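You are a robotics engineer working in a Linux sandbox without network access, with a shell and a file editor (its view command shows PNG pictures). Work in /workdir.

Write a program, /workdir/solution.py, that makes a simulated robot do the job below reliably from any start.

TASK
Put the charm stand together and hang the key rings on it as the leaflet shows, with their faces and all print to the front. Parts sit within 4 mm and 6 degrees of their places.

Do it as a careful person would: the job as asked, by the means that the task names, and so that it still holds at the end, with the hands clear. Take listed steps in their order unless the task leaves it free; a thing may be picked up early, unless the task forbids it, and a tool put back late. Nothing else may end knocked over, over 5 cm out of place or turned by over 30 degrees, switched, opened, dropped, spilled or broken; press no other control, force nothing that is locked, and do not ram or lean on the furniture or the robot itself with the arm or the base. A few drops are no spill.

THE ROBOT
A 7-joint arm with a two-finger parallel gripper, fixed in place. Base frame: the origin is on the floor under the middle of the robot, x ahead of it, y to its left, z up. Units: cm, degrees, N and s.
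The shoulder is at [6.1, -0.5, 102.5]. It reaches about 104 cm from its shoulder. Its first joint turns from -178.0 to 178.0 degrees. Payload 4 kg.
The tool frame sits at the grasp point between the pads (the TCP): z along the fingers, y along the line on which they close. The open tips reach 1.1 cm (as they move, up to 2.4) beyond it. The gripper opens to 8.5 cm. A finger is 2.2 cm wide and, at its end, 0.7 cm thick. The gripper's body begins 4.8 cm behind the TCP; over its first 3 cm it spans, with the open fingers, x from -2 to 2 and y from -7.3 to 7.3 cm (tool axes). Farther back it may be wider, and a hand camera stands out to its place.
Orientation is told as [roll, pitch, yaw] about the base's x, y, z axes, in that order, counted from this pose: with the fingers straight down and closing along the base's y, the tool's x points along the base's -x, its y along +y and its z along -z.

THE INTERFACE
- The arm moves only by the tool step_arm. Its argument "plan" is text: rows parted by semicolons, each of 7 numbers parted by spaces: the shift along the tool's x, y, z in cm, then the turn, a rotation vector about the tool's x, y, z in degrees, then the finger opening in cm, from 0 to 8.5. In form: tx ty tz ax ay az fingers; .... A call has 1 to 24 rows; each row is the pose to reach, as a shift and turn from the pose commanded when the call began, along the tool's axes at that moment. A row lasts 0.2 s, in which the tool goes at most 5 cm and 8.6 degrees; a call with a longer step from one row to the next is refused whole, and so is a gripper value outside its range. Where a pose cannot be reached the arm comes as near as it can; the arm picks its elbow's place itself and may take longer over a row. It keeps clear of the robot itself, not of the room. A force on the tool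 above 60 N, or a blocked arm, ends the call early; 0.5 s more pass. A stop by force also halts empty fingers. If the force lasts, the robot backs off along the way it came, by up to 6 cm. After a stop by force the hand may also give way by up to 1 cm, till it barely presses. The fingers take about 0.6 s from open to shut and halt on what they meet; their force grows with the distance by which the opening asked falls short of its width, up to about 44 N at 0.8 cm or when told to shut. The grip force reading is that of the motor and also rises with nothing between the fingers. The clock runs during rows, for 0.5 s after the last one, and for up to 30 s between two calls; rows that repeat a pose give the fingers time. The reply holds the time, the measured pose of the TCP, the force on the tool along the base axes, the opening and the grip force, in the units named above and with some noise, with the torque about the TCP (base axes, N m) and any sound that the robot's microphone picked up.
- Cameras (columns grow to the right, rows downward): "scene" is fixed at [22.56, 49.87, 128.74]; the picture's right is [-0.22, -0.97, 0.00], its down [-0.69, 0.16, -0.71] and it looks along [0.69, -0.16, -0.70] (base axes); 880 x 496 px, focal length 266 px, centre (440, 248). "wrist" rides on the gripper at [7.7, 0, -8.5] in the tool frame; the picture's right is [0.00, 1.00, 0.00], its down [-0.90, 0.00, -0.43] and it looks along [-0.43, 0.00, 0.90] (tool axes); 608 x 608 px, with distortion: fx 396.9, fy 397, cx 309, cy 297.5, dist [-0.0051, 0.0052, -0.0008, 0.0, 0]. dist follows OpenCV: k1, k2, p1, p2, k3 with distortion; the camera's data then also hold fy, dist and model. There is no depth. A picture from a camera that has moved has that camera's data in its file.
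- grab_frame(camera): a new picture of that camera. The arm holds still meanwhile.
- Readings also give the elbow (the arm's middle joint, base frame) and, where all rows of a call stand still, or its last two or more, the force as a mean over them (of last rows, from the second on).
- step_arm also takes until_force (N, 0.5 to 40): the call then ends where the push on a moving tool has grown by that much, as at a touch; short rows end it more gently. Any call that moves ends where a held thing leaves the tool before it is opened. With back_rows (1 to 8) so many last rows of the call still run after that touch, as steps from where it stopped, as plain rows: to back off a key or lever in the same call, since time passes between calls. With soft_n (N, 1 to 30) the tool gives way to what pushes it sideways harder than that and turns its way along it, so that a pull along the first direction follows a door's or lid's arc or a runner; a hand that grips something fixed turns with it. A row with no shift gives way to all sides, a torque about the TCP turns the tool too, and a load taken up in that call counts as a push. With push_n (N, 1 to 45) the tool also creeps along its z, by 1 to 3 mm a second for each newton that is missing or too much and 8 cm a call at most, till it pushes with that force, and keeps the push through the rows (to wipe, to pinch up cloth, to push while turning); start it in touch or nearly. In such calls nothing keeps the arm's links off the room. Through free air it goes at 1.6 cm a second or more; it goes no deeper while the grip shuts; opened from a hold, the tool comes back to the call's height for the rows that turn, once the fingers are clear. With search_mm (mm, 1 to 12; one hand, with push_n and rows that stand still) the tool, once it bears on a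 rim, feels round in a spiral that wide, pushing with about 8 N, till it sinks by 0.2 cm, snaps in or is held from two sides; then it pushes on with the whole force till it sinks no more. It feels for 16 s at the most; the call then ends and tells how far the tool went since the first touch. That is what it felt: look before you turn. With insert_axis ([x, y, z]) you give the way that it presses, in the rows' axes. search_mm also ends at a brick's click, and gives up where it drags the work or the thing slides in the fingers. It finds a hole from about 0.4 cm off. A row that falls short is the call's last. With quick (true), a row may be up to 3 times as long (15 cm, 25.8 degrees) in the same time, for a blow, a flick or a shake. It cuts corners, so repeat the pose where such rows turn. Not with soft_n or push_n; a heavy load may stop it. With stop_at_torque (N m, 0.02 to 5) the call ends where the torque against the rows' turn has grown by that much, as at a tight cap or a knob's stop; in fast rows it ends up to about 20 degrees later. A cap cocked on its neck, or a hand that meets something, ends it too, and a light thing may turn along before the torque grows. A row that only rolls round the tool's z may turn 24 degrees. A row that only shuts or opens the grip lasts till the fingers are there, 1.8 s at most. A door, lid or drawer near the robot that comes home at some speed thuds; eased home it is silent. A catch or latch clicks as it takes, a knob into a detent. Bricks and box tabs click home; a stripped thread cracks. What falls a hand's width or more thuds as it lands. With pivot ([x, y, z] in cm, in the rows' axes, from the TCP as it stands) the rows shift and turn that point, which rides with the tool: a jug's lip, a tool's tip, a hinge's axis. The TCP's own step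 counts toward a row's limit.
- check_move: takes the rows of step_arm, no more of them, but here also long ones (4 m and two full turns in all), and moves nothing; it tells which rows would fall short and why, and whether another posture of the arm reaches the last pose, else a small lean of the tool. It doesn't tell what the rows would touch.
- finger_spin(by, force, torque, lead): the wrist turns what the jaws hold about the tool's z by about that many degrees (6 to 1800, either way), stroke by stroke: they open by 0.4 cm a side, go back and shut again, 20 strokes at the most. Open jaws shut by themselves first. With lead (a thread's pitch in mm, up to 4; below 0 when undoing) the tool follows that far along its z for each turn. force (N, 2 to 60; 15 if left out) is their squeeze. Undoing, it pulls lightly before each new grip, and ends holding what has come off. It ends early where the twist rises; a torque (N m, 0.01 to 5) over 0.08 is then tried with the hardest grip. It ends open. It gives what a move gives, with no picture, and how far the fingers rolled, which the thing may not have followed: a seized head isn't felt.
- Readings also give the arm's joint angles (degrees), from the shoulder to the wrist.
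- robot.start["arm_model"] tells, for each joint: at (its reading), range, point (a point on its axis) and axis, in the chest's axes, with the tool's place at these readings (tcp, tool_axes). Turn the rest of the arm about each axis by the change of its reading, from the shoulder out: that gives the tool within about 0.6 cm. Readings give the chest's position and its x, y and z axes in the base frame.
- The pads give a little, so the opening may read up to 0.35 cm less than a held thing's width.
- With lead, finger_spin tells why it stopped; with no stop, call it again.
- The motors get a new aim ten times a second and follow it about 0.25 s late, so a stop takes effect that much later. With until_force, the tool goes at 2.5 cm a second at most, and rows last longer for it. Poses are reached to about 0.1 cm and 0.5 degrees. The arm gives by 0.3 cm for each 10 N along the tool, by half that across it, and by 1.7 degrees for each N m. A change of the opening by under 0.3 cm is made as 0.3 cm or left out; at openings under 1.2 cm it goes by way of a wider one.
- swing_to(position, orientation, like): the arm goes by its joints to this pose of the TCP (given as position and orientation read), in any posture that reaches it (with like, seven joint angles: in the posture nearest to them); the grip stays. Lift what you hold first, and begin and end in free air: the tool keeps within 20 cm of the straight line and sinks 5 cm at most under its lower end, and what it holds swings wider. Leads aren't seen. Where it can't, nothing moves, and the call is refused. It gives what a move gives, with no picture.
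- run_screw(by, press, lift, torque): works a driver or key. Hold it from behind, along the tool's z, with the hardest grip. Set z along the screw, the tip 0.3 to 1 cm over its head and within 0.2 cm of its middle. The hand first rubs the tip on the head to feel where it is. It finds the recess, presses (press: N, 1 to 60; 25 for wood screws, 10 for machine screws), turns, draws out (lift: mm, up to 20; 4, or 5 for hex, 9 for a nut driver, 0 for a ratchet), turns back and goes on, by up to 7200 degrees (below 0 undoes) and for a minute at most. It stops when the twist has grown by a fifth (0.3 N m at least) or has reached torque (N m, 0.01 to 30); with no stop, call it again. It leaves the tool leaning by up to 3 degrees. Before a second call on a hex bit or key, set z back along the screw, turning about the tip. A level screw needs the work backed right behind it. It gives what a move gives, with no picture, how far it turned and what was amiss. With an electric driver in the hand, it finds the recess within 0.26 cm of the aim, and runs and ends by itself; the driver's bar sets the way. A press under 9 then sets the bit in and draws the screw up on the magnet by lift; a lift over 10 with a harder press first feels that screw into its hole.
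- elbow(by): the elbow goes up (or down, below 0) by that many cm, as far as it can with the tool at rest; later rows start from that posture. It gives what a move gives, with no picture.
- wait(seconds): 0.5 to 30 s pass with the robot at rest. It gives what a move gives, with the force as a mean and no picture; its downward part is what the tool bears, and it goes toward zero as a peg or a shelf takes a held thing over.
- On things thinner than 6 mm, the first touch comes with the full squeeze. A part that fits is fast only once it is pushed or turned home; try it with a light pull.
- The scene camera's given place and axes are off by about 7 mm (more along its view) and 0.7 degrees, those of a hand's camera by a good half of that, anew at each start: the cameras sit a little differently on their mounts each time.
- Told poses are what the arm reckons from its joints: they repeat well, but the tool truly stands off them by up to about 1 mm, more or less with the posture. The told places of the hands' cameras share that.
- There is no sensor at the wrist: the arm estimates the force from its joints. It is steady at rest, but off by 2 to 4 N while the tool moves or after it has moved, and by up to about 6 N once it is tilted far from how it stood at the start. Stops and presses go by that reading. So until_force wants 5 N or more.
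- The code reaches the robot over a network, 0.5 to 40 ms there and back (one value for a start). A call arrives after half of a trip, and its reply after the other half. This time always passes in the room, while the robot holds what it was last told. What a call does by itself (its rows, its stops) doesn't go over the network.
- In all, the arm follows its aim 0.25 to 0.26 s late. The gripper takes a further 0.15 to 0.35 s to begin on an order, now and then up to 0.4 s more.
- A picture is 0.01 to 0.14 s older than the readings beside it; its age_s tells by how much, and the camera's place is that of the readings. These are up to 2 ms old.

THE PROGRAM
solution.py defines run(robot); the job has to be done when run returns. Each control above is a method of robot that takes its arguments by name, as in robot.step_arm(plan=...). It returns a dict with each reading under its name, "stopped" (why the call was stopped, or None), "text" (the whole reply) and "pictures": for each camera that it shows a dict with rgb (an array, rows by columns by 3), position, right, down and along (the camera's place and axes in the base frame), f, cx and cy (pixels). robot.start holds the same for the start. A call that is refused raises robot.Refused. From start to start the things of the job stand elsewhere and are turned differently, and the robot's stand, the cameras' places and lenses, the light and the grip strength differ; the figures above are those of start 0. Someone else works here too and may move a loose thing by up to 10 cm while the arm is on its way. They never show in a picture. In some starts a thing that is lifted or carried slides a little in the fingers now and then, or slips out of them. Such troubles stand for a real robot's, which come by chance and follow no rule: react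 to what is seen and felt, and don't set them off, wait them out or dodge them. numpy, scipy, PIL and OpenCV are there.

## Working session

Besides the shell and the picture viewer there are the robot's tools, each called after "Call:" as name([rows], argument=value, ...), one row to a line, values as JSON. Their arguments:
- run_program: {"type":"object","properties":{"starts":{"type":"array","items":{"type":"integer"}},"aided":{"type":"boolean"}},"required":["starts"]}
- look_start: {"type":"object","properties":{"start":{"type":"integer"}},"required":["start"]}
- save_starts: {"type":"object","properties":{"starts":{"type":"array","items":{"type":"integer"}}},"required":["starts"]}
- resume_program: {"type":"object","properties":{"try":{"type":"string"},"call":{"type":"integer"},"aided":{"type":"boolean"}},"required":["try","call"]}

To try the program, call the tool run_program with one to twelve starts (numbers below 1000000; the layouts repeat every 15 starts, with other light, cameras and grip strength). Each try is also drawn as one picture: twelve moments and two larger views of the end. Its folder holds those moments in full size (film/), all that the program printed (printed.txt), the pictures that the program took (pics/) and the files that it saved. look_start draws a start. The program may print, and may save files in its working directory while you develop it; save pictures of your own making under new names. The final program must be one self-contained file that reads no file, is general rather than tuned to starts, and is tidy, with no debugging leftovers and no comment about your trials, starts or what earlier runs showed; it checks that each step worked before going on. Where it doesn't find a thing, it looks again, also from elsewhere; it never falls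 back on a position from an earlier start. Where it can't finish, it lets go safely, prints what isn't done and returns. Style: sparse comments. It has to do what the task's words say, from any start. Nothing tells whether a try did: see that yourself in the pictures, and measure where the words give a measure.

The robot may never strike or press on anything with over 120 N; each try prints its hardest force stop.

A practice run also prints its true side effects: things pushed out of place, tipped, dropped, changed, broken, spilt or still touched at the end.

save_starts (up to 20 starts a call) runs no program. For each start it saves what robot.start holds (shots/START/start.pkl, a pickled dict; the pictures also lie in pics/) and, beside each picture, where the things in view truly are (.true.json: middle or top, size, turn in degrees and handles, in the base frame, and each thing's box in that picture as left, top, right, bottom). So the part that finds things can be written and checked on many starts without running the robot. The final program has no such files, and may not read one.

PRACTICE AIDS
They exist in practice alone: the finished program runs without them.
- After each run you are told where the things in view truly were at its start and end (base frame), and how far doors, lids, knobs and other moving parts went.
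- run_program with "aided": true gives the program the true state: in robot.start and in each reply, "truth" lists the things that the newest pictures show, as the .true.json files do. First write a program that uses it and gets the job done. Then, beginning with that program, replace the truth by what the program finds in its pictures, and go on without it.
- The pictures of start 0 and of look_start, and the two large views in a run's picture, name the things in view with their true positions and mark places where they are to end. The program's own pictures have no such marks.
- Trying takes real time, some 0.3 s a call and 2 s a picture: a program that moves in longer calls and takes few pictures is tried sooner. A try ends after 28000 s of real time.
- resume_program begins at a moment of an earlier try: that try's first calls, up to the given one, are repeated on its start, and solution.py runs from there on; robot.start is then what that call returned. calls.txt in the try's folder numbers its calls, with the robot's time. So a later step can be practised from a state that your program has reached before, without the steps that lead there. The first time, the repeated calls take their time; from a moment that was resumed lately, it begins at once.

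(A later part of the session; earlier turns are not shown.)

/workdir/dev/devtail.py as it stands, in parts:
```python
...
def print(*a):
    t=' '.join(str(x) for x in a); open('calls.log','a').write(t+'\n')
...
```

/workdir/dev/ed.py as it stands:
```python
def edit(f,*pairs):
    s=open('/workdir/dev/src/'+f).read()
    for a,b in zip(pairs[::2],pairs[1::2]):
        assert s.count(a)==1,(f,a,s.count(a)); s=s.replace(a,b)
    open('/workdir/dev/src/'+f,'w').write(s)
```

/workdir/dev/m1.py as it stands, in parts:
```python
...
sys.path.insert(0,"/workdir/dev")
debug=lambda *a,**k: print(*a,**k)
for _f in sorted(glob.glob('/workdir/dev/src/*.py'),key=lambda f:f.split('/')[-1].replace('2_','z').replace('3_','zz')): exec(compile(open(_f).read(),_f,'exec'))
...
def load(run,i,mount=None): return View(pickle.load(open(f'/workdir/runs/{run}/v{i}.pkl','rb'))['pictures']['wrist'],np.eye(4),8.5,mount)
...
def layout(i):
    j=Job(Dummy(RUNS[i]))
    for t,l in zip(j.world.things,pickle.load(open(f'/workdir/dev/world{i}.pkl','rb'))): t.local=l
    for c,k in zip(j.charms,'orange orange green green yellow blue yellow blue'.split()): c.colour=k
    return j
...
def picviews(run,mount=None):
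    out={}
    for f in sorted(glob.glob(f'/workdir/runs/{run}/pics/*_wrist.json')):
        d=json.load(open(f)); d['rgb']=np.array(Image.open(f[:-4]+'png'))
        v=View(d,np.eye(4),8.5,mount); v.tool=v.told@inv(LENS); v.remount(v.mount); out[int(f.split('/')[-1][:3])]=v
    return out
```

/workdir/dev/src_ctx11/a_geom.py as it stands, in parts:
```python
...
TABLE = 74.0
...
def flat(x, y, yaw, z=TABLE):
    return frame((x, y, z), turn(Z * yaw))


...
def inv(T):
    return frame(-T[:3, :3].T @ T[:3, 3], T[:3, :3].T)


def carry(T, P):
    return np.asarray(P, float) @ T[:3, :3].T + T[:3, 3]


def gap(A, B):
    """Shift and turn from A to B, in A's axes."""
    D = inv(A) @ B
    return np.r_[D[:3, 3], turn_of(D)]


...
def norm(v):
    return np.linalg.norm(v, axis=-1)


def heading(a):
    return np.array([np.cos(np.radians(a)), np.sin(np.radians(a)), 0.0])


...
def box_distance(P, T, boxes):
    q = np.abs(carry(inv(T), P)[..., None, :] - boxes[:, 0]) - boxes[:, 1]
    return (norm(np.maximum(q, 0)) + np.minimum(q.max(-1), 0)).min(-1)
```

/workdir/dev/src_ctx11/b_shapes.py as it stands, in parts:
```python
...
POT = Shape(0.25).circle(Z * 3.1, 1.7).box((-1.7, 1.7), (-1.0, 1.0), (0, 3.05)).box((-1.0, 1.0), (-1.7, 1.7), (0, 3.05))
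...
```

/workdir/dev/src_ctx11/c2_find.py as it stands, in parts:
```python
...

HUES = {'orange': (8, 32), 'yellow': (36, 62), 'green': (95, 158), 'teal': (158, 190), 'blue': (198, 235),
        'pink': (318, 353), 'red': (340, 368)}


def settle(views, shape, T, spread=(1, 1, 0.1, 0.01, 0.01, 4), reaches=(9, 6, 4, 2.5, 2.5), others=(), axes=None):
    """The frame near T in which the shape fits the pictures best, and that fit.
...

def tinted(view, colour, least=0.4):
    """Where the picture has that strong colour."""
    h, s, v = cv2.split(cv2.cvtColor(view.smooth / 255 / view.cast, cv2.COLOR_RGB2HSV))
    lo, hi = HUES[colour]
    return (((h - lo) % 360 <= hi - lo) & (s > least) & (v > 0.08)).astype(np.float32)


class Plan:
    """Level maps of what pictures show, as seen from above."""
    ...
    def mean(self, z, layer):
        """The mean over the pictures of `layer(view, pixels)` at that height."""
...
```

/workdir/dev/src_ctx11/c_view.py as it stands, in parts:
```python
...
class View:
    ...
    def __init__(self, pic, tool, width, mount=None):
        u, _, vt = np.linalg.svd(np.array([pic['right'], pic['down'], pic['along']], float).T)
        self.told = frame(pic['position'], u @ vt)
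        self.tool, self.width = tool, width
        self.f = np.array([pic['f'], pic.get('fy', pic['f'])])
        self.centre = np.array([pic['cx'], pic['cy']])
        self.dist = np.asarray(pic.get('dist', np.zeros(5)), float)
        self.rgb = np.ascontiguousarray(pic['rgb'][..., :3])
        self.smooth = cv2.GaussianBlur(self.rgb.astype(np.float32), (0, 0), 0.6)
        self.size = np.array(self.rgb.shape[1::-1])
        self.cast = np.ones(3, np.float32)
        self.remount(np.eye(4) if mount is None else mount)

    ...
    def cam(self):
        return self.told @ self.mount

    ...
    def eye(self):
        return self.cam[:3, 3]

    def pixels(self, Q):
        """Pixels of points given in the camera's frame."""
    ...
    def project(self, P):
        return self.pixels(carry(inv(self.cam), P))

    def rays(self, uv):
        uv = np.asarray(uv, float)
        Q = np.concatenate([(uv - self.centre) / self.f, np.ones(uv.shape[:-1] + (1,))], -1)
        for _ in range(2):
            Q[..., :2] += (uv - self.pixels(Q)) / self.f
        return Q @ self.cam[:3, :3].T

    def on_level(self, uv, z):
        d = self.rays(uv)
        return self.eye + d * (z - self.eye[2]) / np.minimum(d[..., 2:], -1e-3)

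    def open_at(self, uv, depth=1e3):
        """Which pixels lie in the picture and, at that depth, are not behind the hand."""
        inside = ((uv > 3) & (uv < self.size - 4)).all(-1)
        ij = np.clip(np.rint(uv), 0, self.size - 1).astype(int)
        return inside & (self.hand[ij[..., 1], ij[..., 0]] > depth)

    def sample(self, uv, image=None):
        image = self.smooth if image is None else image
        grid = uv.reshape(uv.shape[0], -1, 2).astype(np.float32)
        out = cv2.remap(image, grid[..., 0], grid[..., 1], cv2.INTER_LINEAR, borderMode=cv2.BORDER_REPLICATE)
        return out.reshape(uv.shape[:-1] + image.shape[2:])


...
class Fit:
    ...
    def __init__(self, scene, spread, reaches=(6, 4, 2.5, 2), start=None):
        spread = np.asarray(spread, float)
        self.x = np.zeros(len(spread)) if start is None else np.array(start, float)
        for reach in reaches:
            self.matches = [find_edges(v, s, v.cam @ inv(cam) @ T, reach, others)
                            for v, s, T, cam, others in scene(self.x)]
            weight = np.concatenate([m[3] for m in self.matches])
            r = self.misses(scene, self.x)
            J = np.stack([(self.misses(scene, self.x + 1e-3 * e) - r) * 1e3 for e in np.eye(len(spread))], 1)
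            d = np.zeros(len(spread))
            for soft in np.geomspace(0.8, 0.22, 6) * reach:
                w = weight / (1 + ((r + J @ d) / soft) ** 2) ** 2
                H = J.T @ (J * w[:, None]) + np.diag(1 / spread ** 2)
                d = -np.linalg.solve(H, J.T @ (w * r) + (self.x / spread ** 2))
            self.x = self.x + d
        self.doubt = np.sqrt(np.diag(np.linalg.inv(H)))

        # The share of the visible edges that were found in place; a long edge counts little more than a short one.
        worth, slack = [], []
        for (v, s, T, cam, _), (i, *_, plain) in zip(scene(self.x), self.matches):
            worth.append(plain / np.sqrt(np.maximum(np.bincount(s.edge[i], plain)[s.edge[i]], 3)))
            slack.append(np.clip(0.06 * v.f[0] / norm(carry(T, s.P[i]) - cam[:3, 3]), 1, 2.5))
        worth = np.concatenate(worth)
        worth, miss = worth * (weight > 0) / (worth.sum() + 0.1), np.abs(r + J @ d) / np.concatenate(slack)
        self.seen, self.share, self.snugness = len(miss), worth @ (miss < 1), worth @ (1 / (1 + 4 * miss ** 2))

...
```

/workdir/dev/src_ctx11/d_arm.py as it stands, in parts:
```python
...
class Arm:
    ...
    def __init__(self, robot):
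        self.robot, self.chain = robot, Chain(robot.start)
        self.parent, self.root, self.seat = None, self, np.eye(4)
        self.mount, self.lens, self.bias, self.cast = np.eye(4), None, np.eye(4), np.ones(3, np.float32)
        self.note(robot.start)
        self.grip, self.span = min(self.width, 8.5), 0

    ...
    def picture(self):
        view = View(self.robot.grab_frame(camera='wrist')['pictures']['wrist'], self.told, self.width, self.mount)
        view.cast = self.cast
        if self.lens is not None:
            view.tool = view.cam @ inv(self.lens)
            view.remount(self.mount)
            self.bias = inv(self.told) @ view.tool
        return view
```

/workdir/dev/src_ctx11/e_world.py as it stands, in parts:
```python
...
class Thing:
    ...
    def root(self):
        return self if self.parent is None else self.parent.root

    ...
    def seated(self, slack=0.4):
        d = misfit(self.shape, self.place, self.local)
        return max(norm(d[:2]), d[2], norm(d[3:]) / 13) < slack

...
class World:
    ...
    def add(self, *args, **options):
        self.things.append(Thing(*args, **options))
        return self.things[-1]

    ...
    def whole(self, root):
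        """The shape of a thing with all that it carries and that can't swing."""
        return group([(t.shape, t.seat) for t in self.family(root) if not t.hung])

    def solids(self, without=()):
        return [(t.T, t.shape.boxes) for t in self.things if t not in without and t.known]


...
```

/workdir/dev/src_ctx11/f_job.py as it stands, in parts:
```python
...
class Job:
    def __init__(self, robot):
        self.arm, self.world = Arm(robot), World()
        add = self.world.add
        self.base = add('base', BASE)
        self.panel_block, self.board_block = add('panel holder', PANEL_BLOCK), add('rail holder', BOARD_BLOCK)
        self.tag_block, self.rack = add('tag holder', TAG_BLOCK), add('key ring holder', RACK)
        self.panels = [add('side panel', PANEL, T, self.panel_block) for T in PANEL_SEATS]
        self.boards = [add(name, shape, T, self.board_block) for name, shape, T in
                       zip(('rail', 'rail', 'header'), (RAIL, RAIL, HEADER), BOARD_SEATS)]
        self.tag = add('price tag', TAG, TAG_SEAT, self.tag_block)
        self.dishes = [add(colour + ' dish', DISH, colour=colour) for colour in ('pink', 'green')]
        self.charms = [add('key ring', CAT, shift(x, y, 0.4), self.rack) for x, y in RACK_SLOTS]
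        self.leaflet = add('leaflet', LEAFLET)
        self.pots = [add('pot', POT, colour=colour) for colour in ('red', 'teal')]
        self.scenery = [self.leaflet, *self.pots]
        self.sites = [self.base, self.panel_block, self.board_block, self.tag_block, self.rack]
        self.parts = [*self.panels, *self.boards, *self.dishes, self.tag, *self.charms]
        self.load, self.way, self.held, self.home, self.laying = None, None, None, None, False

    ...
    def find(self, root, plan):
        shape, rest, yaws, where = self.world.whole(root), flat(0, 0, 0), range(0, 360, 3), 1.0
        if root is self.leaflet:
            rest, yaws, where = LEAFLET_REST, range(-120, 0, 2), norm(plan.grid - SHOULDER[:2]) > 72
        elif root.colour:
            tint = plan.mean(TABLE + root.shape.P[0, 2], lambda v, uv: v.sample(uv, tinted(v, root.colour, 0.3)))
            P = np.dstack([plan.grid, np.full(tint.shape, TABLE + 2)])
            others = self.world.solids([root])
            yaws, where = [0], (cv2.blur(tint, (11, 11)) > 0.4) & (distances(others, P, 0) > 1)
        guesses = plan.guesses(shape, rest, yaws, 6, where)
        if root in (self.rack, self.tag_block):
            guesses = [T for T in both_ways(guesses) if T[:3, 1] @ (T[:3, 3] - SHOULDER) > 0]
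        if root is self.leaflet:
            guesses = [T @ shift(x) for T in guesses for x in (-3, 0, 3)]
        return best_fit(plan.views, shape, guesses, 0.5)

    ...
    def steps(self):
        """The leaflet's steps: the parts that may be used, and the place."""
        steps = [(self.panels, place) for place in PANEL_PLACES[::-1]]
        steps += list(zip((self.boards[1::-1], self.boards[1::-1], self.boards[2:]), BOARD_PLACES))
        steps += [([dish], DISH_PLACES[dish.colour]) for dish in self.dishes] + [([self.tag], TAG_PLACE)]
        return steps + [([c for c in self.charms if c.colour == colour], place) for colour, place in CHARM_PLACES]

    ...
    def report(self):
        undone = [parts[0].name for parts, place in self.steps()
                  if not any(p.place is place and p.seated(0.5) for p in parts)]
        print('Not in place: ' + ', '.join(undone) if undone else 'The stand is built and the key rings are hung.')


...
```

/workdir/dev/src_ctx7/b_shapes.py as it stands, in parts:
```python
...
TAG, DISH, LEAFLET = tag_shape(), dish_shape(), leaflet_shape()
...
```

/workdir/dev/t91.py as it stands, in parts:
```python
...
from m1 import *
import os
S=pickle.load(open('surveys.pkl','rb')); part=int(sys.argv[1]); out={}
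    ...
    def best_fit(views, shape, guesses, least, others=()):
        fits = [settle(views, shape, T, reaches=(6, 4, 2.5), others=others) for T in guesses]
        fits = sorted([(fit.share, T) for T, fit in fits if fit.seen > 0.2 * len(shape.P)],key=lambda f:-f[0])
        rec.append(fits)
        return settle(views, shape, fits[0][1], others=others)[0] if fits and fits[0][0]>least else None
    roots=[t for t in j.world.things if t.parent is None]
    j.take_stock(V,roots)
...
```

```bash
cd /workdir/dev; export OMP_NUM_THREADS=1; sed -i 's/^debug=lambda \*a,\*\*k: print(\*a,\*\*k)/debug=lambda *a,**k: None/' m1.py; sed -i 's/^import os$/import os,m1/; s/^    roots=\[t for t in j.world/    m1.best_fit=best_fit\n    roots=[t for t in j.world/' t91.py
(python3 t91.py 0 > /tmp/s0.txt 2>&1 &); python3 t91.py 1 > /tmp/s1.txt 2>&1; sleep 20; python3 - <<'E'
import numpy as np
L=[l for f in ('/tmp/s0.txt','/tmp/s1.txt') for l in open(f)]
print(len(L)); names='base panel rail tag rack pink green leaflet red teal'.split()
A={}
for l in L:
    p=l.split('|')
    if len(p)!=11: print(l[:100]); continue
    A[int(p[0])]=[[float(x) for x in q.split()] if '--' not in q else [0,0] for q in p[1:]]
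N=np.array(list(A)); B=np.array(list(A.values()))
for k,n in enumerate(names):
    o=np.argsort(B[:,k,0])[:5]; o2=np.argsort(B[:,k,0]-B[:,k,1])[:3]
    print(n,'median %.2f'%np.median(B[:,k,0]),'lowest',[(int(N[i]),float(B[i,k,0])) for i in o],'max false %.2f'%B[:,k,1].max(),'closest',[(int(N[i]),*B[i,k].tolist()) for i in o2])
E
```

```text
76
base median 0.97 lowest [(182, 0.84), (160, 0.87), (179, 0.89), (141, 0.9), (169, 0.9)] max false 0.51 closest [(182, 0.84, 0.45), (179, 0.89, 0.46), (152, 0.91, 0.48)]
panel median 0.91 lowest [(182, 0.71), (179, 0.76), (172, 0.78), (169, 0.79), (104, 0.79)] max false 0.55 closest [(179, 0.76, 0.46), (120, 0.86, 0.53), (141, 0.81, 0.48)]
rail median 0.90 lowest [(4, 0.81), (133, 0.83), (160, 0.84), (169, 0.84), (182, 0.84)] max false 0.77 closest [(130, 0.92, 0.77), (184, 0.89, 0.74), (140, 0.89, 0.73)]
tag median 0.95 lowest [(148, 0.71), (104, 0.82), (120, 0.83), (151, 0.83), (160, 0.83)] max false 0.74 closest [(9, 0.92, 0.74), (104, 0.82, 0.62), (179, 0.86, 0.62)]
rack median 0.76 lowest [(160, 0.64), (141, 0.65), (170, 0.67), (4, 0.68), (151, 0.68)] max false 0.66 closest [(169, 0.73, 0.6), (160, 0.64, 0.51), (2, 0.74, 0.6)]
pink median 0.83 lowest [(182, 0.48), (120, 0.55), (160, 0.62), (131, 0.62), (104, 0.63)] max false 0.36 closest [(131, 0.62, 0.25), (145, 0.71, 0.31), (6, 0.77, 0.36)]
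green median 0.81 lowest [(160, 0.53), (133, 0.55), (113, 0.57), (100, 0.59), (176, 0.59)] max false 0.23 closest [(173, 0.61, 0.19), (160, 0.53, 0.0), (133, 0.55, 0.0)]
leaflet median 0.92 lowest [(120, 0.44), (151, 0.72), (146, 0.72), (127, 0.77), (157, 0.78)] max false 0.76 closest [(151, 0.72, 0.69), (136, 0.8, 0.75), (142, 0.82, 0.69)]
red median 0.97 lowest [(100, 0.0), (182, 0.23), (104, 0.36), (120, 0.36), (148, 0.38)] max false 0.51 closest [(100, 0.0, 0.0), (112, 0.48, 0.44), (104, 0.36, 0.29)]
teal median 0.99 lowest [(146, 0.92), (179, 0.94), (100, 0.95), (4, 0.96), (182, 0.96)] max false 0.52 closest [(174, 0.99, 0.52), (138, 0.99, 0.51), (181, 0.98, 0.45)]
```

```bash
cd /workdir; head -c 600 runs/037_start185/calls.txt; echo; wc -l runs/037_start185/calls.txt; for s in 185 186; do echo == $s; cat runs/037_start$s/printed.txt; done; grep -n -i "stop" runs/037_start185/calls.txt | head
```

```text
1 1.7 s step_arm
2 7.9 s swing_to
3 8.0 s check_move
4 10.5 s step_arm
5 10.6 s grab_frame
6 10.6 s check_move
7 13.2 s step_arm
8 13.2 s grab_frame
9 13.3 s check_move
10 16.2 s step_arm
11 16.3 s grab_frame
12 16.3 s check_move
13 19.1 s step_arm
14 19.1 s grab_frame
15 19.2 s check_move
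16 21.7 s step_arm
17 21.8 s grab_frame
18 36.5 s grab_frame
19 55.3 s check_move
20 55.5 s check_move
21 59.9 s step_arm
22 59.9 s grab_frame
23 61.7 s step_arm
24 61.7 s grab_frame
25 62.9 s step_arm
26 64.8 s step_arm
27 66.5 s step_arm
28 66.6 s grab_frame
29 68.9 s step_arm
30 70.4 s step_arm
31 72.4 s 
448 runs/037_start185/calls.txt
== 185
Trouble: the rail is not quite in its place.
Trouble: the green dish was not gripped.
Not in place: rail
== 186
Trouble: the pink dish was not gripped.
The stand is built and the key rings are hung.
```

```bash
cd /workdir/dev; export OMP_NUM_THREADS=1; cat > t92.py <<'E'
from m1 import *
S={**pickle.load(open('survey0.pkl','rb')),**pickle.load(open('survey1.pkl','rb'))}
rows=[];ims=[]
for n,(run,m,l,loc,rec) in sorted(S.items()):
    V=list(picviews(run,m).values())[1:6]; j=layout(n%15); ref=[t.local for t in j.world.things]
    for t,T,R in zip(j.world.things,loc,ref): t.local=T if T is not None and t not in j.pots else R
    r=[n]
    for t in j.dishes+j.pots[:1]:
        if t.local is None: r+=[0]*5; continue
        oth=j.world.solids([t]); T,fit=settle(V,t.shape,t.T,others=oth)
        plan=Plan(V,T[:3,3],6)
        b=[cv2.blur(plan.mean(TABLE+t.shape.P[0,2],lambda v,uv:v.sample(uv,tinted(v,t.colour,k))),(11,11))[plan.size//2,plan.size//2] for k in (0.3,0.2)]
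        uv=[v.project(carry(T,[[0,0,3.0]] if t.shape is POT else [2.43*heading(a)+2.2*Z for a in range(0,360,20)])) for v in V]
        c=np.median(np.concatenate([v.sample(u)[v.open_at(u)] for v,u in zip(V,uv)]),0); h,s,vv=cv2.cvtColor(c[None,None].astype(np.float32)/255,cv2.COLOR_RGB2HSV)[0,0]
        r+=[fit.share,*b,h,s]
    rows.append(r)
A=np.array(rows); 
for k,nm in enumerate(('pink','green','red')):
    for c,cn in enumerate(('share','tint.3','tint.2','hue','sat')):
        col=A[:,1+5*k+c]; o=np.argsort(col)
        print(nm,cn,[(int(A[i,0]),round(col[i].item(),2)) for i in o[:4]],'med %.2f max %.2f'%(np.median(col),col.max()))
E
python3 t92.py
```

```text
pink share [(143, 0.49), (113, 0.51), (131, 0.52), (174, 0.53)] med 0.88 max 1.00
pink tint.3 [(182, 0.39), (172, 0.43), (142, 0.45), (148, 0.45)] med 0.81 max 1.00
pink tint.2 [(182, 0.46), (148, 0.52), (154, 0.52), (142, 0.57)] med 0.93 max 1.00
pink hue [(153, 327.66), (168, 333.07), (149, 336.14), (6, 336.36)] med 344.51 max 355.44
pink sat [(153, 0.21), (178, 0.23), (126, 0.27), (142, 0.29)] med 0.42 max 0.51
green share [(160, 0.46), (185, 0.51), (145, 0.55), (140, 0.55)] med 0.82 max 0.99
green tint.3 [(104, 0.34), (182, 0.36), (131, 0.43), (146, 0.46)] med 0.81 max 1.00
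green tint.2 [(104, 0.42), (182, 0.53), (146, 0.62), (136, 0.63)] med 1.00 max 1.00
green hue [(163, 116.77), (185, 116.96), (173, 117.33), (183, 119.58)] med 128.22 max 144.20
green sat [(185, 0.3), (120, 0.33), (176, 0.33), (133, 0.36)] med 0.42 max 0.49
red share [(158, 0.74), (146, 0.84), (182, 0.9), (4, 0.91)] med 0.97 max 0.99
red tint.3 [(100, 0.1), (182, 0.13), (104, 0.23), (148, 0.24)] med 0.90 max 0.94
red tint.2 [(100, 0.29), (182, 0.44), (179, 0.54), (104, 0.57)] med 0.93 max 0.97
red hue [(146, 0.06), (148, 341.89), (120, 345.4), (131, 347.26)] med 353.97 max 359.83
red sat [(100, 0.14), (182, 0.16), (104, 0.19), (172, 0.23)] med 0.55 max 0.74
```

```bash
cd /workdir/dev; export OMP_NUM_THREADS=1; cat ed.py; cat go.sh; python3 - <<'E'
from ed import edit
edit('c2_find.py',"""HUES = {'orange': (8, 32), 'yellow': (36, 62), 'green': (95, 158), 'teal': (158, 190), 'blue': (198, 235),
        'pink': (318, 353), 'red': (340, 368)}
""","""HUES = {'pink': (310, 365), 'green': (90, 160), 'teal': (158, 200)}
""",
'''def tinted(view, colour, least=0.4):
    """Where the picture has that strong colour."""
    h, s, v = cv2.split(cv2.cvtColor(view.smooth / 255 / view.cast, cv2.COLOR_RGB2HSV))
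    lo, hi = HUES[colour]
    return (((h - lo) % 360 <= hi - lo) & (s > least) & (v > 0.08)).astype(np.float32)
''','''def tinted(view, colour):
    """Where the picture has that colour."""
    h, s, v = cv2.split(cv2.cvtColor(view.smooth / 255, cv2.COLOR_RGB2HSV))
    lo, hi = HUES[colour]
    return (((h - lo) % 360 <= hi - lo) & (s > 0.17) & (v > 0.08)).astype(np.float32)
''')
edit('f_job.py',"""        shape, rest, yaws, where = self.world.whole(root), flat(0, 0, 0), range(0, 360, 3), 1.0
""","""        shape, rest, yaws, where, others = self.world.whole(root), flat(0, 0, 0), range(0, 360, 3), 1.0, ()
""","tinted(v, root.colour, 0.3)","tinted(v, root.colour)","(11, 11)) > 0.4) & (distances","(11, 11)) > 0.25) & (distances",
"best_fit(plan.views, shape, guesses, 0.5)","best_fit(plan.views, shape, guesses, 0.38 if shape is DISH else 0.5, others)",
"for colour in ('red', 'teal')]","for colour in ('pink', 'teal')]",
"""        self.leaflet = add('leaflet', LEAFLET)
        self.pots = [add('pot', POT, colour=colour) for colour in ('pink', 'teal')]
        self.scenery = [self.leaflet, *self.pots]
""","""        self.leaflet = add('leaflet', LEAFLET)
        self.pots = [add('pot', POT, colour=colour) for colour in ('pink', 'teal')]
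""",
"""        undone = [parts[0].name for parts, place in self.steps()
                  if not any(p.place is place and p.seated(0.5) for p in parts)]
""","""        undone = [part.name for part in self.parts if part.place is None or not part.seated(0.5)]
""","0.38 if shape is DISH","0.38 if root in self.dishes")
edit('c_view.py',"        self.cast = np.ones(3, np.float32)\n","",'''    def on_level(self, uv, z):
        d = self.rays(uv)
        return self.eye + d * (z - self.eye[2]) / np.minimum(d[..., 2:], -1e-3)

''','','''    def rays(self, uv):
        uv = np.asarray(uv, float)
        Q = np.concatenate([(uv - self.centre) / self.f, np.ones(uv.shape[:-1] + (1,))], -1)
        for _ in range(2):
            Q[..., :2] += (uv - self.pixels(Q)) / self.f
        return Q @ self.cam[:3, :3].T

''','',"        self.doubt = np.sqrt(np.diag(np.linalg.inv(H)))\n","")
edit('d_arm.py',"self.mount, self.lens, self.bias, self.cast = np.eye(4), None, np.eye(4), np.ones(3, np.float32)","self.mount, self.lens, self.bias = np.eye(4), None, np.eye(4)","        view.cast = self.cast\n","")
E
grep -n "\.rays\|on_level\|\.doubt\|\.cast\|\.force\|scenery" src/*.py devtail.py inject.py
(python3 t91.py 0 > /tmp/s0.txt 2>&1 &); python3 t91.py 1 > /tmp/s1.txt 2>&1; sleep 20; cat > t93.py <<'E'
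import numpy as np
L=[l for f in ('/tmp/s0.txt','/tmp/s1.txt') for l in open(f)]
print(len(L)); names='base panel rail tag rack pink green leaflet red teal'.split()
A={}
for l in L:
    p=l.split('|')
    if len(p)!=11: print(l[:100]); continue
    A[int(p[0])]=[[float(x) for x in q.split()] if '--' not in q else [0,0] for q in p[1:]]
N=np.array(list(A)); B=np.array(list(A.values()))
for k,n in list(enumerate(names))[5:]:
    o=np.argsort(B[:,k,0])[:5]; o2=np.argsort(B[:,k,0]-B[:,k,1])[:3]
    print(n,'median %.2f'%np.median(B[:,k,0]),'lowest',[(int(N[i]),float(B[i,k,0])) for i in o],'max false %.2f'%B[:,k,1].max(),'closest',[(int(N[i]),*B[i,k].tolist()) for i in o2])
E
python3 t93.py
```

```text
def edit(f,*pairs):
    s=open('/workdir/dev/src/'+f).read()
    for a,b in zip(pairs[::2],pairs[1::2]):
        assert s.count(a)==1,(f,a,s.count(a)); s=s.replace(a,b)
    open('/workdir/dev/src/'+f,'w').write(s)
#!/bin/bash
# go.sh 'DROPS expr' LAST 'ROWS'
cd /workdir; (cat dev/x11.py; echo "DROPS=lambda rng: $1"; echo "LAST=${2:-99}"; echo "ROWS=${3:-(5,17)}") > /tmp/x.py; python3 dev/build.py /tmp/x.py
src/d_arm.py:94:        self.force = np.array(reading['ft_force'], float)
src/e2_ways.py:31:        self.doubt = 1.15 if sways is BOARD_SWAYS else 0.35
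src/f_job.py:461:                if above(place) < (way.doubt if stuck else 0.35):
devtail.py:31:    st=dict(things=[(t.name,t.local,ix(t.parent),t.colour) for t in th],places=[t.place for t in th],arm=(a.mount,a.lens,a.bias,a.cast,a.grip),load=ix(job.load),extra=getattr(job,'extra',None),start={k:v for k,v in LOG.start.items() if k in('arm_model',)})
devtail.py:41:    a.mount,a.lens,a.bias,a.cast,a.grip=st['arm']; job.load=ob(st['load']); job.extra=st['extra']
Still running in the background as job /tmp/bash_jobs.1000/c123fb032885 (pid 10896).
```

```bash
tail -7 /tmp/bash_jobs.1000/c123fb032885/stdout; cd /workdir/dev; sed -i 's/,a\.cast,a\.grip/,a.grip/g' devtail.py; python3 - <<'E'
from ed import edit
edit('d_arm.py',"        self.force = np.array(reading['ft_force'], float)\n","")
E
grep -n "force" src/f_job.py | grep debug; cat x11.py | head -40; ./go.sh '()' 99
```

```text
devtail.py:41:    a.mount,a.lens,a.bias,a.cast,a.grip=st['arm']; job.load=ob(st['load']); job.extra=st['extra']
76
pink median 0.87 lowest [(120, 0.55), (131, 0.62), (160, 0.62), (182, 0.63), (104, 0.64)] max false 0.52 closest [(120, 0.55, 0.28), (104, 0.64, 0.35), (182, 0.63, 0.28)]
green median 0.81 lowest [(160, 0.53), (113, 0.57), (133, 0.59), (100, 0.59), (176, 0.59)] max false 0.51 closest [(173, 0.61, 0.46), (100, 0.59, 0.44), (170, 0.61, 0.45)]
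leaflet median 0.92 lowest [(120, 0.44), (151, 0.72), (146, 0.72), (127, 0.77), (157, 0.78)] max false 0.76 closest [(151, 0.72, 0.69), (136, 0.8, 0.75), (142, 0.82, 0.69)]
red median 0.97 lowest [(112, 0.48), (158, 0.77), (100, 0.89), (146, 0.9), (182, 0.9)] max false 0.62 closest [(112, 0.48, 0.46), (158, 0.77, 0.46), (148, 0.96, 0.61)]
teal median 0.99 lowest [(146, 0.92), (179, 0.94), (4, 0.96), (172, 0.96), (182, 0.96)] max false 0.88 closest [(129, 0.99, 0.88), (159, 0.98, 0.78), (179, 0.94, 0.65)]
# DEV: whole job with injected drops. DROPS(n) -> steps to drop at, LAST = last step
def inject(j,which,rows):
    rng=np.random.default_rng(int(abs(LOG.start['pictures']['scene']['position'][0]*1000))); st=dict(load=None,left=None,done=set()); which=which(rng)
    class R:
        def __getattr__(s,n): return getattr(LOG,n)
        def step_arm(s,plan,**o):
            if j.load is not st['load']:
                st['load']=j.load; st['left']=None
                if j.load is not None and j.k not in st['done'] and j.k in which: st['done'].add(j.k); st['left']=int(rng.integers(*rows))
            R_=plan.split('; ')
            if st['left'] is not None:
                if st['left']<len(R_):
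                    k=min(st['left'],19); st['left']=None; w='%.2f'%min(8.5,j.arm.span+1.0)
                    R_=R_[:k]+[' '.join(r.split()[:6]+[w]) for r in (R_[k:]+R_[-1:]*4)[:4]]
                    LOG.step_arm(plan='; '.join(R_)); print('! INJECT',j.load.name)
                    return LOG.step_arm(plan='0 0 0 0 0 0 0')
                st['left']-=len(R_)
            return LOG.step_arm(plan=plan,**o)
    j.arm.robot=R()
class End(BaseException): pass
_init,_persist,_locate=Job.__init__,Job.persist,Job.locate
def init(j,robot):
    global J; _init(j,robot); J=j; j.k=-1; j.n=0; inject(j,DROPS,ROWS)
def persist(j,step,*args):
    if step.__name__=='assemble':
        j.k+=1
        if j.k>LAST: raise End()
    return _persist(j,step,*args)
def locate(j,part):
    _locate(j,part); j.extra=(j.world.things.index(part),part.T[:3,3]); save(j,'L%d'%j.n); j.n+=1
Job.__init__,Job.persist,Job.locate=init,persist,locate
_job=run
def run(robot):
    import traceback
    try: _job(robot); print('DONE')
    except End: J.rise(); print('DONE')
    except Exception: print('! CRASH',traceback.format_exc()[-900:])
    finally: save(J,'end'); robot.grab_frame(camera='scene')
```

```bash
cd /workdir/dev; export OMP_NUM_THREADS=1; cat > t94.py <<'E'
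from m1 import *
S={**pickle.load(open('survey0.pkl','rb')),**pickle.load(open('survey1.pkl','rb'))}
rows=[]
for n,(run,m,l,loc,rec) in sorted(S.items()):
    j=layout(n%15)
    for t,T in zip(j.world.things,loc): 
        if T is not None: t.local=T
    for k,nm in ((5,'pink'),(6,'green'),(9,'teal')):
        f=rec[k]
        for a,T in f:
            if a>(0.4 if k<9 else .6) and norm(gap(T,f[0][1])[:3])>1.5:
                near=min([t for t in j.world.things if t.known],key=lambda t: box_distance(T[None,:3,3]+Z,t.T,t.shape.boxes)[0])
                rows.append((a,n,nm,near.name,near.colour,round(box_distance(T[None,:3,3]+Z,near.T,near.shape.boxes)[0].item(),1),T[:3,3].round(1).tolist()))
for r in sorted(rows)[::-1][:22]: print('%.2f'%r[0],*r[1:])
E
python3 t94.py
```

```text
0.88 129 teal header None 0.9 [15.5, 49.6, 74.0]
0.78 159 teal header None 1.0 [15.5, 49.7, 74.0]
0.65 179 teal header None 1.3 [16.9, 45.2, 74.0]
0.63 157 teal header None 1.8 [37.7, 59.6, 74.0]
0.63 129 teal pot teal 1.1 [72.5, -11.2, 74.0]
0.52 155 pink pot pink 10.1 [104.0, -3.4, 74.0]
0.51 135 green leaflet None 18.2 [120.9, 57.4, 74.0]
0.48 5 green leaflet None -2.2 [111.5, 39.0, 74.0]
0.48 147 pink pot pink 10.2 [100.6, -7.0, 74.0]
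0.46 158 green leaflet None -3.9 [111.1, 27.8, 74.0]
0.46 173 green header None 2.5 [49.1, 70.1, 74.0]
0.46 148 green leaflet None -4.0 [113.4, 28.8, 74.0]
0.46 113 green green dish green -0.4 [99.0, 13.1, 74.0]
0.46 158 pink pot pink 10.0 [107.5, -7.0, 74.0]
0.46 167 green leaflet None -3.0 [110.2, 39.1, 74.0]
0.46 182 pink pink dish pink -0.7 [90.9, 7.7, 74.0]
0.45 112 green leaflet None -4.0 [105.2, 37.3, 74.0]
0.45 134 green leaflet None -3.4 [106.8, 40.4, 74.0]
0.45 149 green leaflet None -3.4 [106.7, 40.3, 74.0]
0.45 170 green leaflet None -2.2 [111.3, 39.4, 74.0]
0.45 155 green leaflet None -2.7 [111.6, 38.1, 74.0]
0.45 154 green leaflet None -3.9 [110.2, 26.3, 74.0]
```

Call:
run_program(starts=[179,182,185,186], aided=true)

```text
start 179: the program ran to its end; ended at 672 s after 449 calls; force stops 0; side effects: none; picture: runs/038_start179/film.png
truly, at the start (base frame, cm): slotted stand base middle [61.3, 37.9, 75.2], turned 60.0 degrees; stepped side panel middle [76.7, 20.1, 85.4], turned -49.0 degrees; stepped side panel middle [81.7, 14.4, 85.4], turned -49.0 degrees; peg rail middle [34.8, 38.4, 76.1], turned 32.0 degrees; peg rail middle [31.6, 43.5, 76.1], turned 32.0 degrees; header sign middle [27.8, 49.8, 78.4], turned 32.0 degrees; price tag middle [65.7, 7.5, 76.5], turned -20.0 degrees; pink clay dish middle [82.1, 3.6, 75.1], turned 70.0 degrees; green clay dish middle [68.1, -8.3, 75.1], turned -157.0 degrees; orange cat key ring middle [39.8, 20.5, 77.3], turned -42.0 degrees; green cat key ring middle [53.6, 8.0, 77.3], turned -42.0 degrees; orange cat key ring middle [44.4, 16.3, 77.3], turned -42.0 degrees; green cat key ring middle [49.0, 12.2, 77.3], turned -42.0 degrees; blue bear key ring middle [48.4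, 20.8, 77.3], turned -42.0 degrees; yellow bear key ring middle [53.0, 16.6, 77.3], turned -42.0 degrees; blue bear key ring middle [57.6, 12.4, 77.3], turned -42.0 degrees
truly, at the end (base frame, cm): slotted stand base middle [62.3, 38.3, 75.2], turned -14.0 degrees; stepped side panel middle [74.0, 38.6, 85.4], turned -14.0 degrees; stepped side panel middle [52.2, 44.0, 85.4], turned -14.0 degrees; peg rail middle [63.0, 41.0, 95.1], turned -14.0 degrees; peg rail middle [62.0, 37.1, 86.3], turned -14.0 degrees; header sign middle [63.9, 44.8, 97.5], turned -14.0 degrees; price tag middle [60.8, 32.0, 77.5], turned -14.0 degrees; pink clay dish middle [55.0, 34.6, 77.0], turned 114.0 degrees; green clay dish middle [67.2, 31.6, 77.0], turned -113.0 degrees; orange cat key ring middle [54.6, 38.7, 84.4], turned -13.0 degrees; green cat key ring middle [59.6, 37.3, 84.4], turned -12.0 degrees; orange cat key ring middle [64.4, 36.0, 84.4], turned -13.0 degrees; green cat key ring middle [69.3, 35.0, 84.4], turned -13.0 degrees; blue bear key ring middle [65.3, 40.1, 93.2], turned -14.0 degrees; yellow bear key ring middle [60.4, 41.3, 93.2], turned -14.0 degrees; blue bear key ring middle [55.5, 42.4, 93.2], turned -15.0 degrees

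start 182: the program ran to its end; ended at 647 s after 429 calls; force stops 0; side effects: none; picture: runs/038_start182/film.png
truly, at the start (base frame, cm): slotted stand base middle [66.0, 36.2, 75.2], turned -162.0 degrees; stepped side panel middle [73.7, 17.1, 85.4], turned -44.0 degrees; stepped side panel middle [79.1, 11.8, 85.4], turned -44.0 degrees; peg rail middle [45.9, 48.0, 76.1], turned 42.0 degrees; peg rail middle [41.9, 52.5, 76.1], turned 42.0 degrees; header sign middle [37.0, 58.0, 78.4], turned 42.0 degrees; price tag middle [60.1, 1.7, 76.5], turned -59.0 degrees; pink clay dish middle [92.6, 8.0, 75.1], turned 76.0 degrees; green clay dish middle [81.3, -1.3, 75.1], turned -35.0 degrees; orange cat key ring middle [37.6, 19.2, 77.3], turned -30.0 degrees; green cat key ring middle [53.8, 10.0, 77.3], turned -30.0 degrees; orange cat key ring middle [43.0, 16.2, 77.3], turned -30.0 degrees; green cat key ring middle [48.4, 13.1, 77.3], turned -30.0 degrees; blue bear key ring middle [46.0, 21.4, 77.3], turned -30.0 degrees; yellow bear key ring middle [51.4, 18.3, 77.3], turned -30.0 degrees; blue bear key ring middle [56.8, 15.3, 77.3], turned -30.0 degrees
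truly, at the end (base frame, cm): slotted stand base middle [61.2, 34.4, 75.2], turned -23.0 degrees; stepped side panel middle [72.7, 32.7, 85.4], turned -23.0 degrees; stepped side panel middle [52.1, 41.6, 85.4], turned -23.0 degrees; peg rail middle [62.3, 36.9, 95.1], turned -23.0 degrees; peg rail middle [60.7, 33.2, 86.3], turned -23.0 degrees; header sign middle [63.8, 40.5, 97.5], turned -23.0 degrees; price tag middle [58.6, 28.3, 77.5], turned -23.0 degrees; pink clay dish middle [53.4, 31.9, 77.0], turned 112.0 degrees; green clay dish middle [64.8, 27.0, 77.0], turned 1.0 degrees; orange cat key ring middle [62.8, 31.9, 84.4], turned -24.0 degrees; green cat key ring middle [67.4, 29.9, 84.4], turned -23.0 degrees; orange cat key ring middle [53.7, 35.9, 84.4], turned -24.0 degrees; green cat key ring middle [58.2, 33.9, 84.4], turned -24.0 degrees; blue bear key ring middle [55.3, 39.4, 93.2], turned -26.0 degrees; yellow bear key ring middle [59.9, 37.8, 93.2], turned -23.0 degrees; blue bear key ring middle [64.4, 35.6, 93.2], turned -23.0 degrees

start 185: the program ran to its end; ended at 663 s after 435 calls; force stops 0; side effects: none; picture: runs/038_start185/film.png
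truly, at the start (base frame, cm): slotted stand base middle [63.7, 38.6, 75.2], turned -28.0 degrees; stepped side panel middle [82.3, 22.7, 85.4], turned -20.0 degrees; stepped side panel middle [89.4, 20.2, 85.4], turned -20.0 degrees; peg rail middle [40.5, 43.8, 76.1], turned 49.0 degrees; peg rail middle [36.0, 47.8, 76.1], turned 49.0 degrees; header sign middle [30.5, 52.6, 78.4], turned 49.0 degrees; price tag middle [70.6, 15.5, 76.5], turned -58.0 degrees; pink clay dish middle [63.3, 11.8, 75.1], turned -65.0 degrees; green clay dish middle [74.7, -6.3, 75.1], turned 152.0 degrees; orange cat key ring middle [38.2, 30.1, 77.3], turned -49.0 degrees; green cat key ring middle [50.4, 16.1, 77.3], turned -49.0 degrees; orange cat key ring middle [42.2, 25.4, 77.3], turned -49.0 degrees; green cat key ring middle [46.3, 20.7, 77.3], turned -49.0 degrees; blue bear key ring middle [46.8, 29.4, 77.3], turned -49.0 degrees; yellow bear key ring middle [50.8, 24.7, 77.3], turned -49.0 degrees; blue bear key ring middle [54.9, 20.0, 77.3], turned -49.0 degrees
truly, at the end (base frame, cm): slotted stand base middle [63.6, 38.5, 75.2], turned -14.0 degrees; stepped side panel middle [75.2, 38.7, 85.4], turned -14.0 degrees; stepped side panel middle [53.5, 44.0, 85.4], turned -14.0 degrees; peg rail middle [64.3, 41.1, 95.1], turned -14.0 degrees; peg rail middle [63.3, 37.2, 86.3], turned -14.0 degrees; header sign middle [65.2, 44.9, 97.5], turned -14.0 degrees; price tag middle [62.0, 32.1, 77.5], turned -14.0 degrees; pink clay dish middle [56.3, 34.7, 77.0], turned -19.0 degrees; green clay dish middle [68.4, 31.7, 77.0], turned -161.0 degrees; orange cat key ring middle [55.9, 38.6, 84.4], turned -14.0 degrees; green cat key ring middle [60.8, 37.5, 84.4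], turned -14.0 degrees; orange cat key ring middle [65.7, 36.2, 84.4], turned -16.0 degrees; green cat key ring middle [70.4, 35.0, 84.4], turned -14.0 degrees; blue bear key ring middle [66.7, 40.1, 93.2], turned -17.0 degrees; yellow bear key ring middle [61.7, 41.4, 93.2], turned -15.0 degrees; blue bear key ring middle [56.8, 42.6, 93.2], turned -15.0 degrees

start 186: the program ran to its end; ended at 655 s after 442 calls; force stops 0; side effects: none; picture: runs/038_start186/film.png
truly, at the start (base frame, cm): slotted stand base middle [70.3, 33.5, 75.2], turned 53.0 degrees; stepped side panel middle [83.2, 15.2, 85.4], turned -57.0 degrees; stepped side panel middle [87.4, 8.8, 85.4], turned -57.0 degrees; peg rail middle [41.4, 36.5, 76.1], turned 31.0 degrees; peg rail middle [38.3, 41.7, 76.1], turned 31.0 degrees; header sign middle [34.6, 48.0, 78.4], turned 31.0 degrees; price tag middle [72.2, 9.2, 76.5], turned -22.0 degrees; pink clay dish middle [78.0, -12.5, 75.1], turned -81.0 degrees; green clay dish middle [69.6, -4.1, 75.1], turned 40.0 degrees; orange cat key ring middle [44.2, 25.3, 77.3], turned -61.0 degrees; green cat key ring middle [53.2, 9.0, 77.3], turned -61.0 degrees; orange cat key ring middle [47.2, 19.8, 77.3], turned -61.0 degrees; green cat key ring middle [50.2, 14.4, 77.3], turned -61.0 degrees; blue bear key ring middle [52.4, 22.7, 77.3], turned -61.0 degrees; yellow bear key ring middle [55.4, 17.3, 77.3], turned -61.0 degrees; blue bear key ring middle [58.4, 11.9, 77.3], turned -61.0 degrees
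truly, at the end (base frame, cm): slotted stand base middle [69.7, 33.7, 75.2], turned -12.0 degrees; stepped side panel middle [81.3, 34.2, 85.4], turned -12.0 degrees; stepped side panel middle [59.4, 39.0, 85.4], turned -12.0 degrees; peg rail middle [70.3, 36.3, 95.1], turned -12.0 degrees; peg rail middle [69.4, 32.4, 86.3], turned -12.0 degrees; header sign middle [71.1, 40.1, 97.5], turned -12.0 degrees; price tag middle [68.3, 27.2, 77.5], turned -12.0 degrees; pink clay dish middle [62.4, 29.7, 77.0], turned -35.0 degrees; green clay dish middle [74.7, 27.1, 77.0], turned 90.0 degrees; orange cat key ring middle [61.9, 33.6, 84.4], turned -14.0 degrees; green cat key ring middle [66.8, 32.6, 84.4], turned -13.0 degrees; orange cat key ring middle [71.8, 31.5, 84.4], turned -12.0 degrees; green cat key ring middle [76.7, 30.3, 84.4], turned -10.0 degrees; blue bear key ring middle [72.5, 35.5, 93.2], turned -13.0 degrees; yellow bear key ring middle [77.4, 34.4, 93.2], turned -14.0 degrees; blue bear key ring middle [62.9, 37.4, 93.2], turned -16.0 degrees
```

```bash
cd /workdir; export OMP_NUM_THREADS=1; python3 dev/score.py 038; cat dev/rl.sh; for s in 179 182 185 186; do echo == $s; grep -n "Trouble" runs/038_start$s/calls.log | head -5; done; grep -h "examine" runs/038_start185/calls.log | head -12; grep -n "debug" dev/src/f_job.py | cut -c1-170
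```

```text
038_start179    449 
038_start182    429 yellow bear -0.03 0.31 -0.05 0.18 1
038_start185    435 
038_start186    442 blue bear 0.07 -0.12 -0.05 -3.8 2
#!/bin/bash
# recovery log
for d in $(ls -d /workdir/runs/$1* | sort -t t -k3 -n); do python3 /workdir/dev/lg.py $(basename $d) "INJECT|located|RELAY|STEP|Trouble|^!|Stopped${3:+|$3}" | grep -v ' fallen '| awk '{k=$0; sub(/^ *[0-9]+ /,"",k); if (k ~ /^Trouble|posture/ && s[k]++>1) next; print}' | cut -c1-110 | head -${2:-30}; done
== 179
106:Trouble: the rail is not quite in its place.
142:Trouble: the rail is not quite in its place.
== 182
147:Trouble: the header is not quite in its place.
== 185
80:Trouble: the side panel is not quite in its place.
134:Trouble: the rail is not quite in its place.
== 186
68:        debug('hues', np.round(hues), [c.colour for c in self.charms])
125:            debug('found', root.name, None if T is None else (T[:3, 3].round(2), round(yaw_of(T), 1)))
177:                debug('located', part.name, carry(T, shape.middle).round(1), 'axes up', T[2, :3].round(2))
196:        debug('look', root.name, gap(root.T, T).round(2), round(fit.share, 2), fit.seen)
213:        debug('seen', part.name, (gap(part.T, T) if part.place is None else misfit(part.shape, self.base.T @ part.place, T)).round(2), round(fit.share, 2), fit.seen)
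233:        debug('load', d.round(2), round(fit.share, 2), fit.seen, round(self.arm.width, 2))
235:            debug('! load unseen')
239:            debug('SLID')
349:        debug('ease', round(now, 2), np.round([o[0] for o in options[:5]], 2)) if now < 0 or options else 0
354:            debug('! posture')
370:            debug('slide', np.round(worth, 2), [len(p) for _, p in legs])
421:        debug('held', d.round(2), arm.width)
459:                debug('off', gap(self.base.T @ place, part.T).round(2))
467:        debug('off free', gap(self.base.T @ place, part.T).round(2))
485:            debug('! again')
498:        debug('RELAY', part.name, way.width, carry(way.grasp, Z * 2).round(1), way.grasp[:3, 2].round(2), lying[:3, 1:3].T.round(1).tolist())
520:                debug('rest', round(rest_merit, 2))
530:            debug('STEP', part.name, round(merit, 2), 'tilt', round(np.degrees(np.arccos(-way.grasp[2, 2]))), way.width, round(way.cost, 1))
583:                debug('! rehang')
587:            debug('push', round(depth, 2))
620:                debug('! DROP', part.name, part.T[:3, 3].round(1))
```

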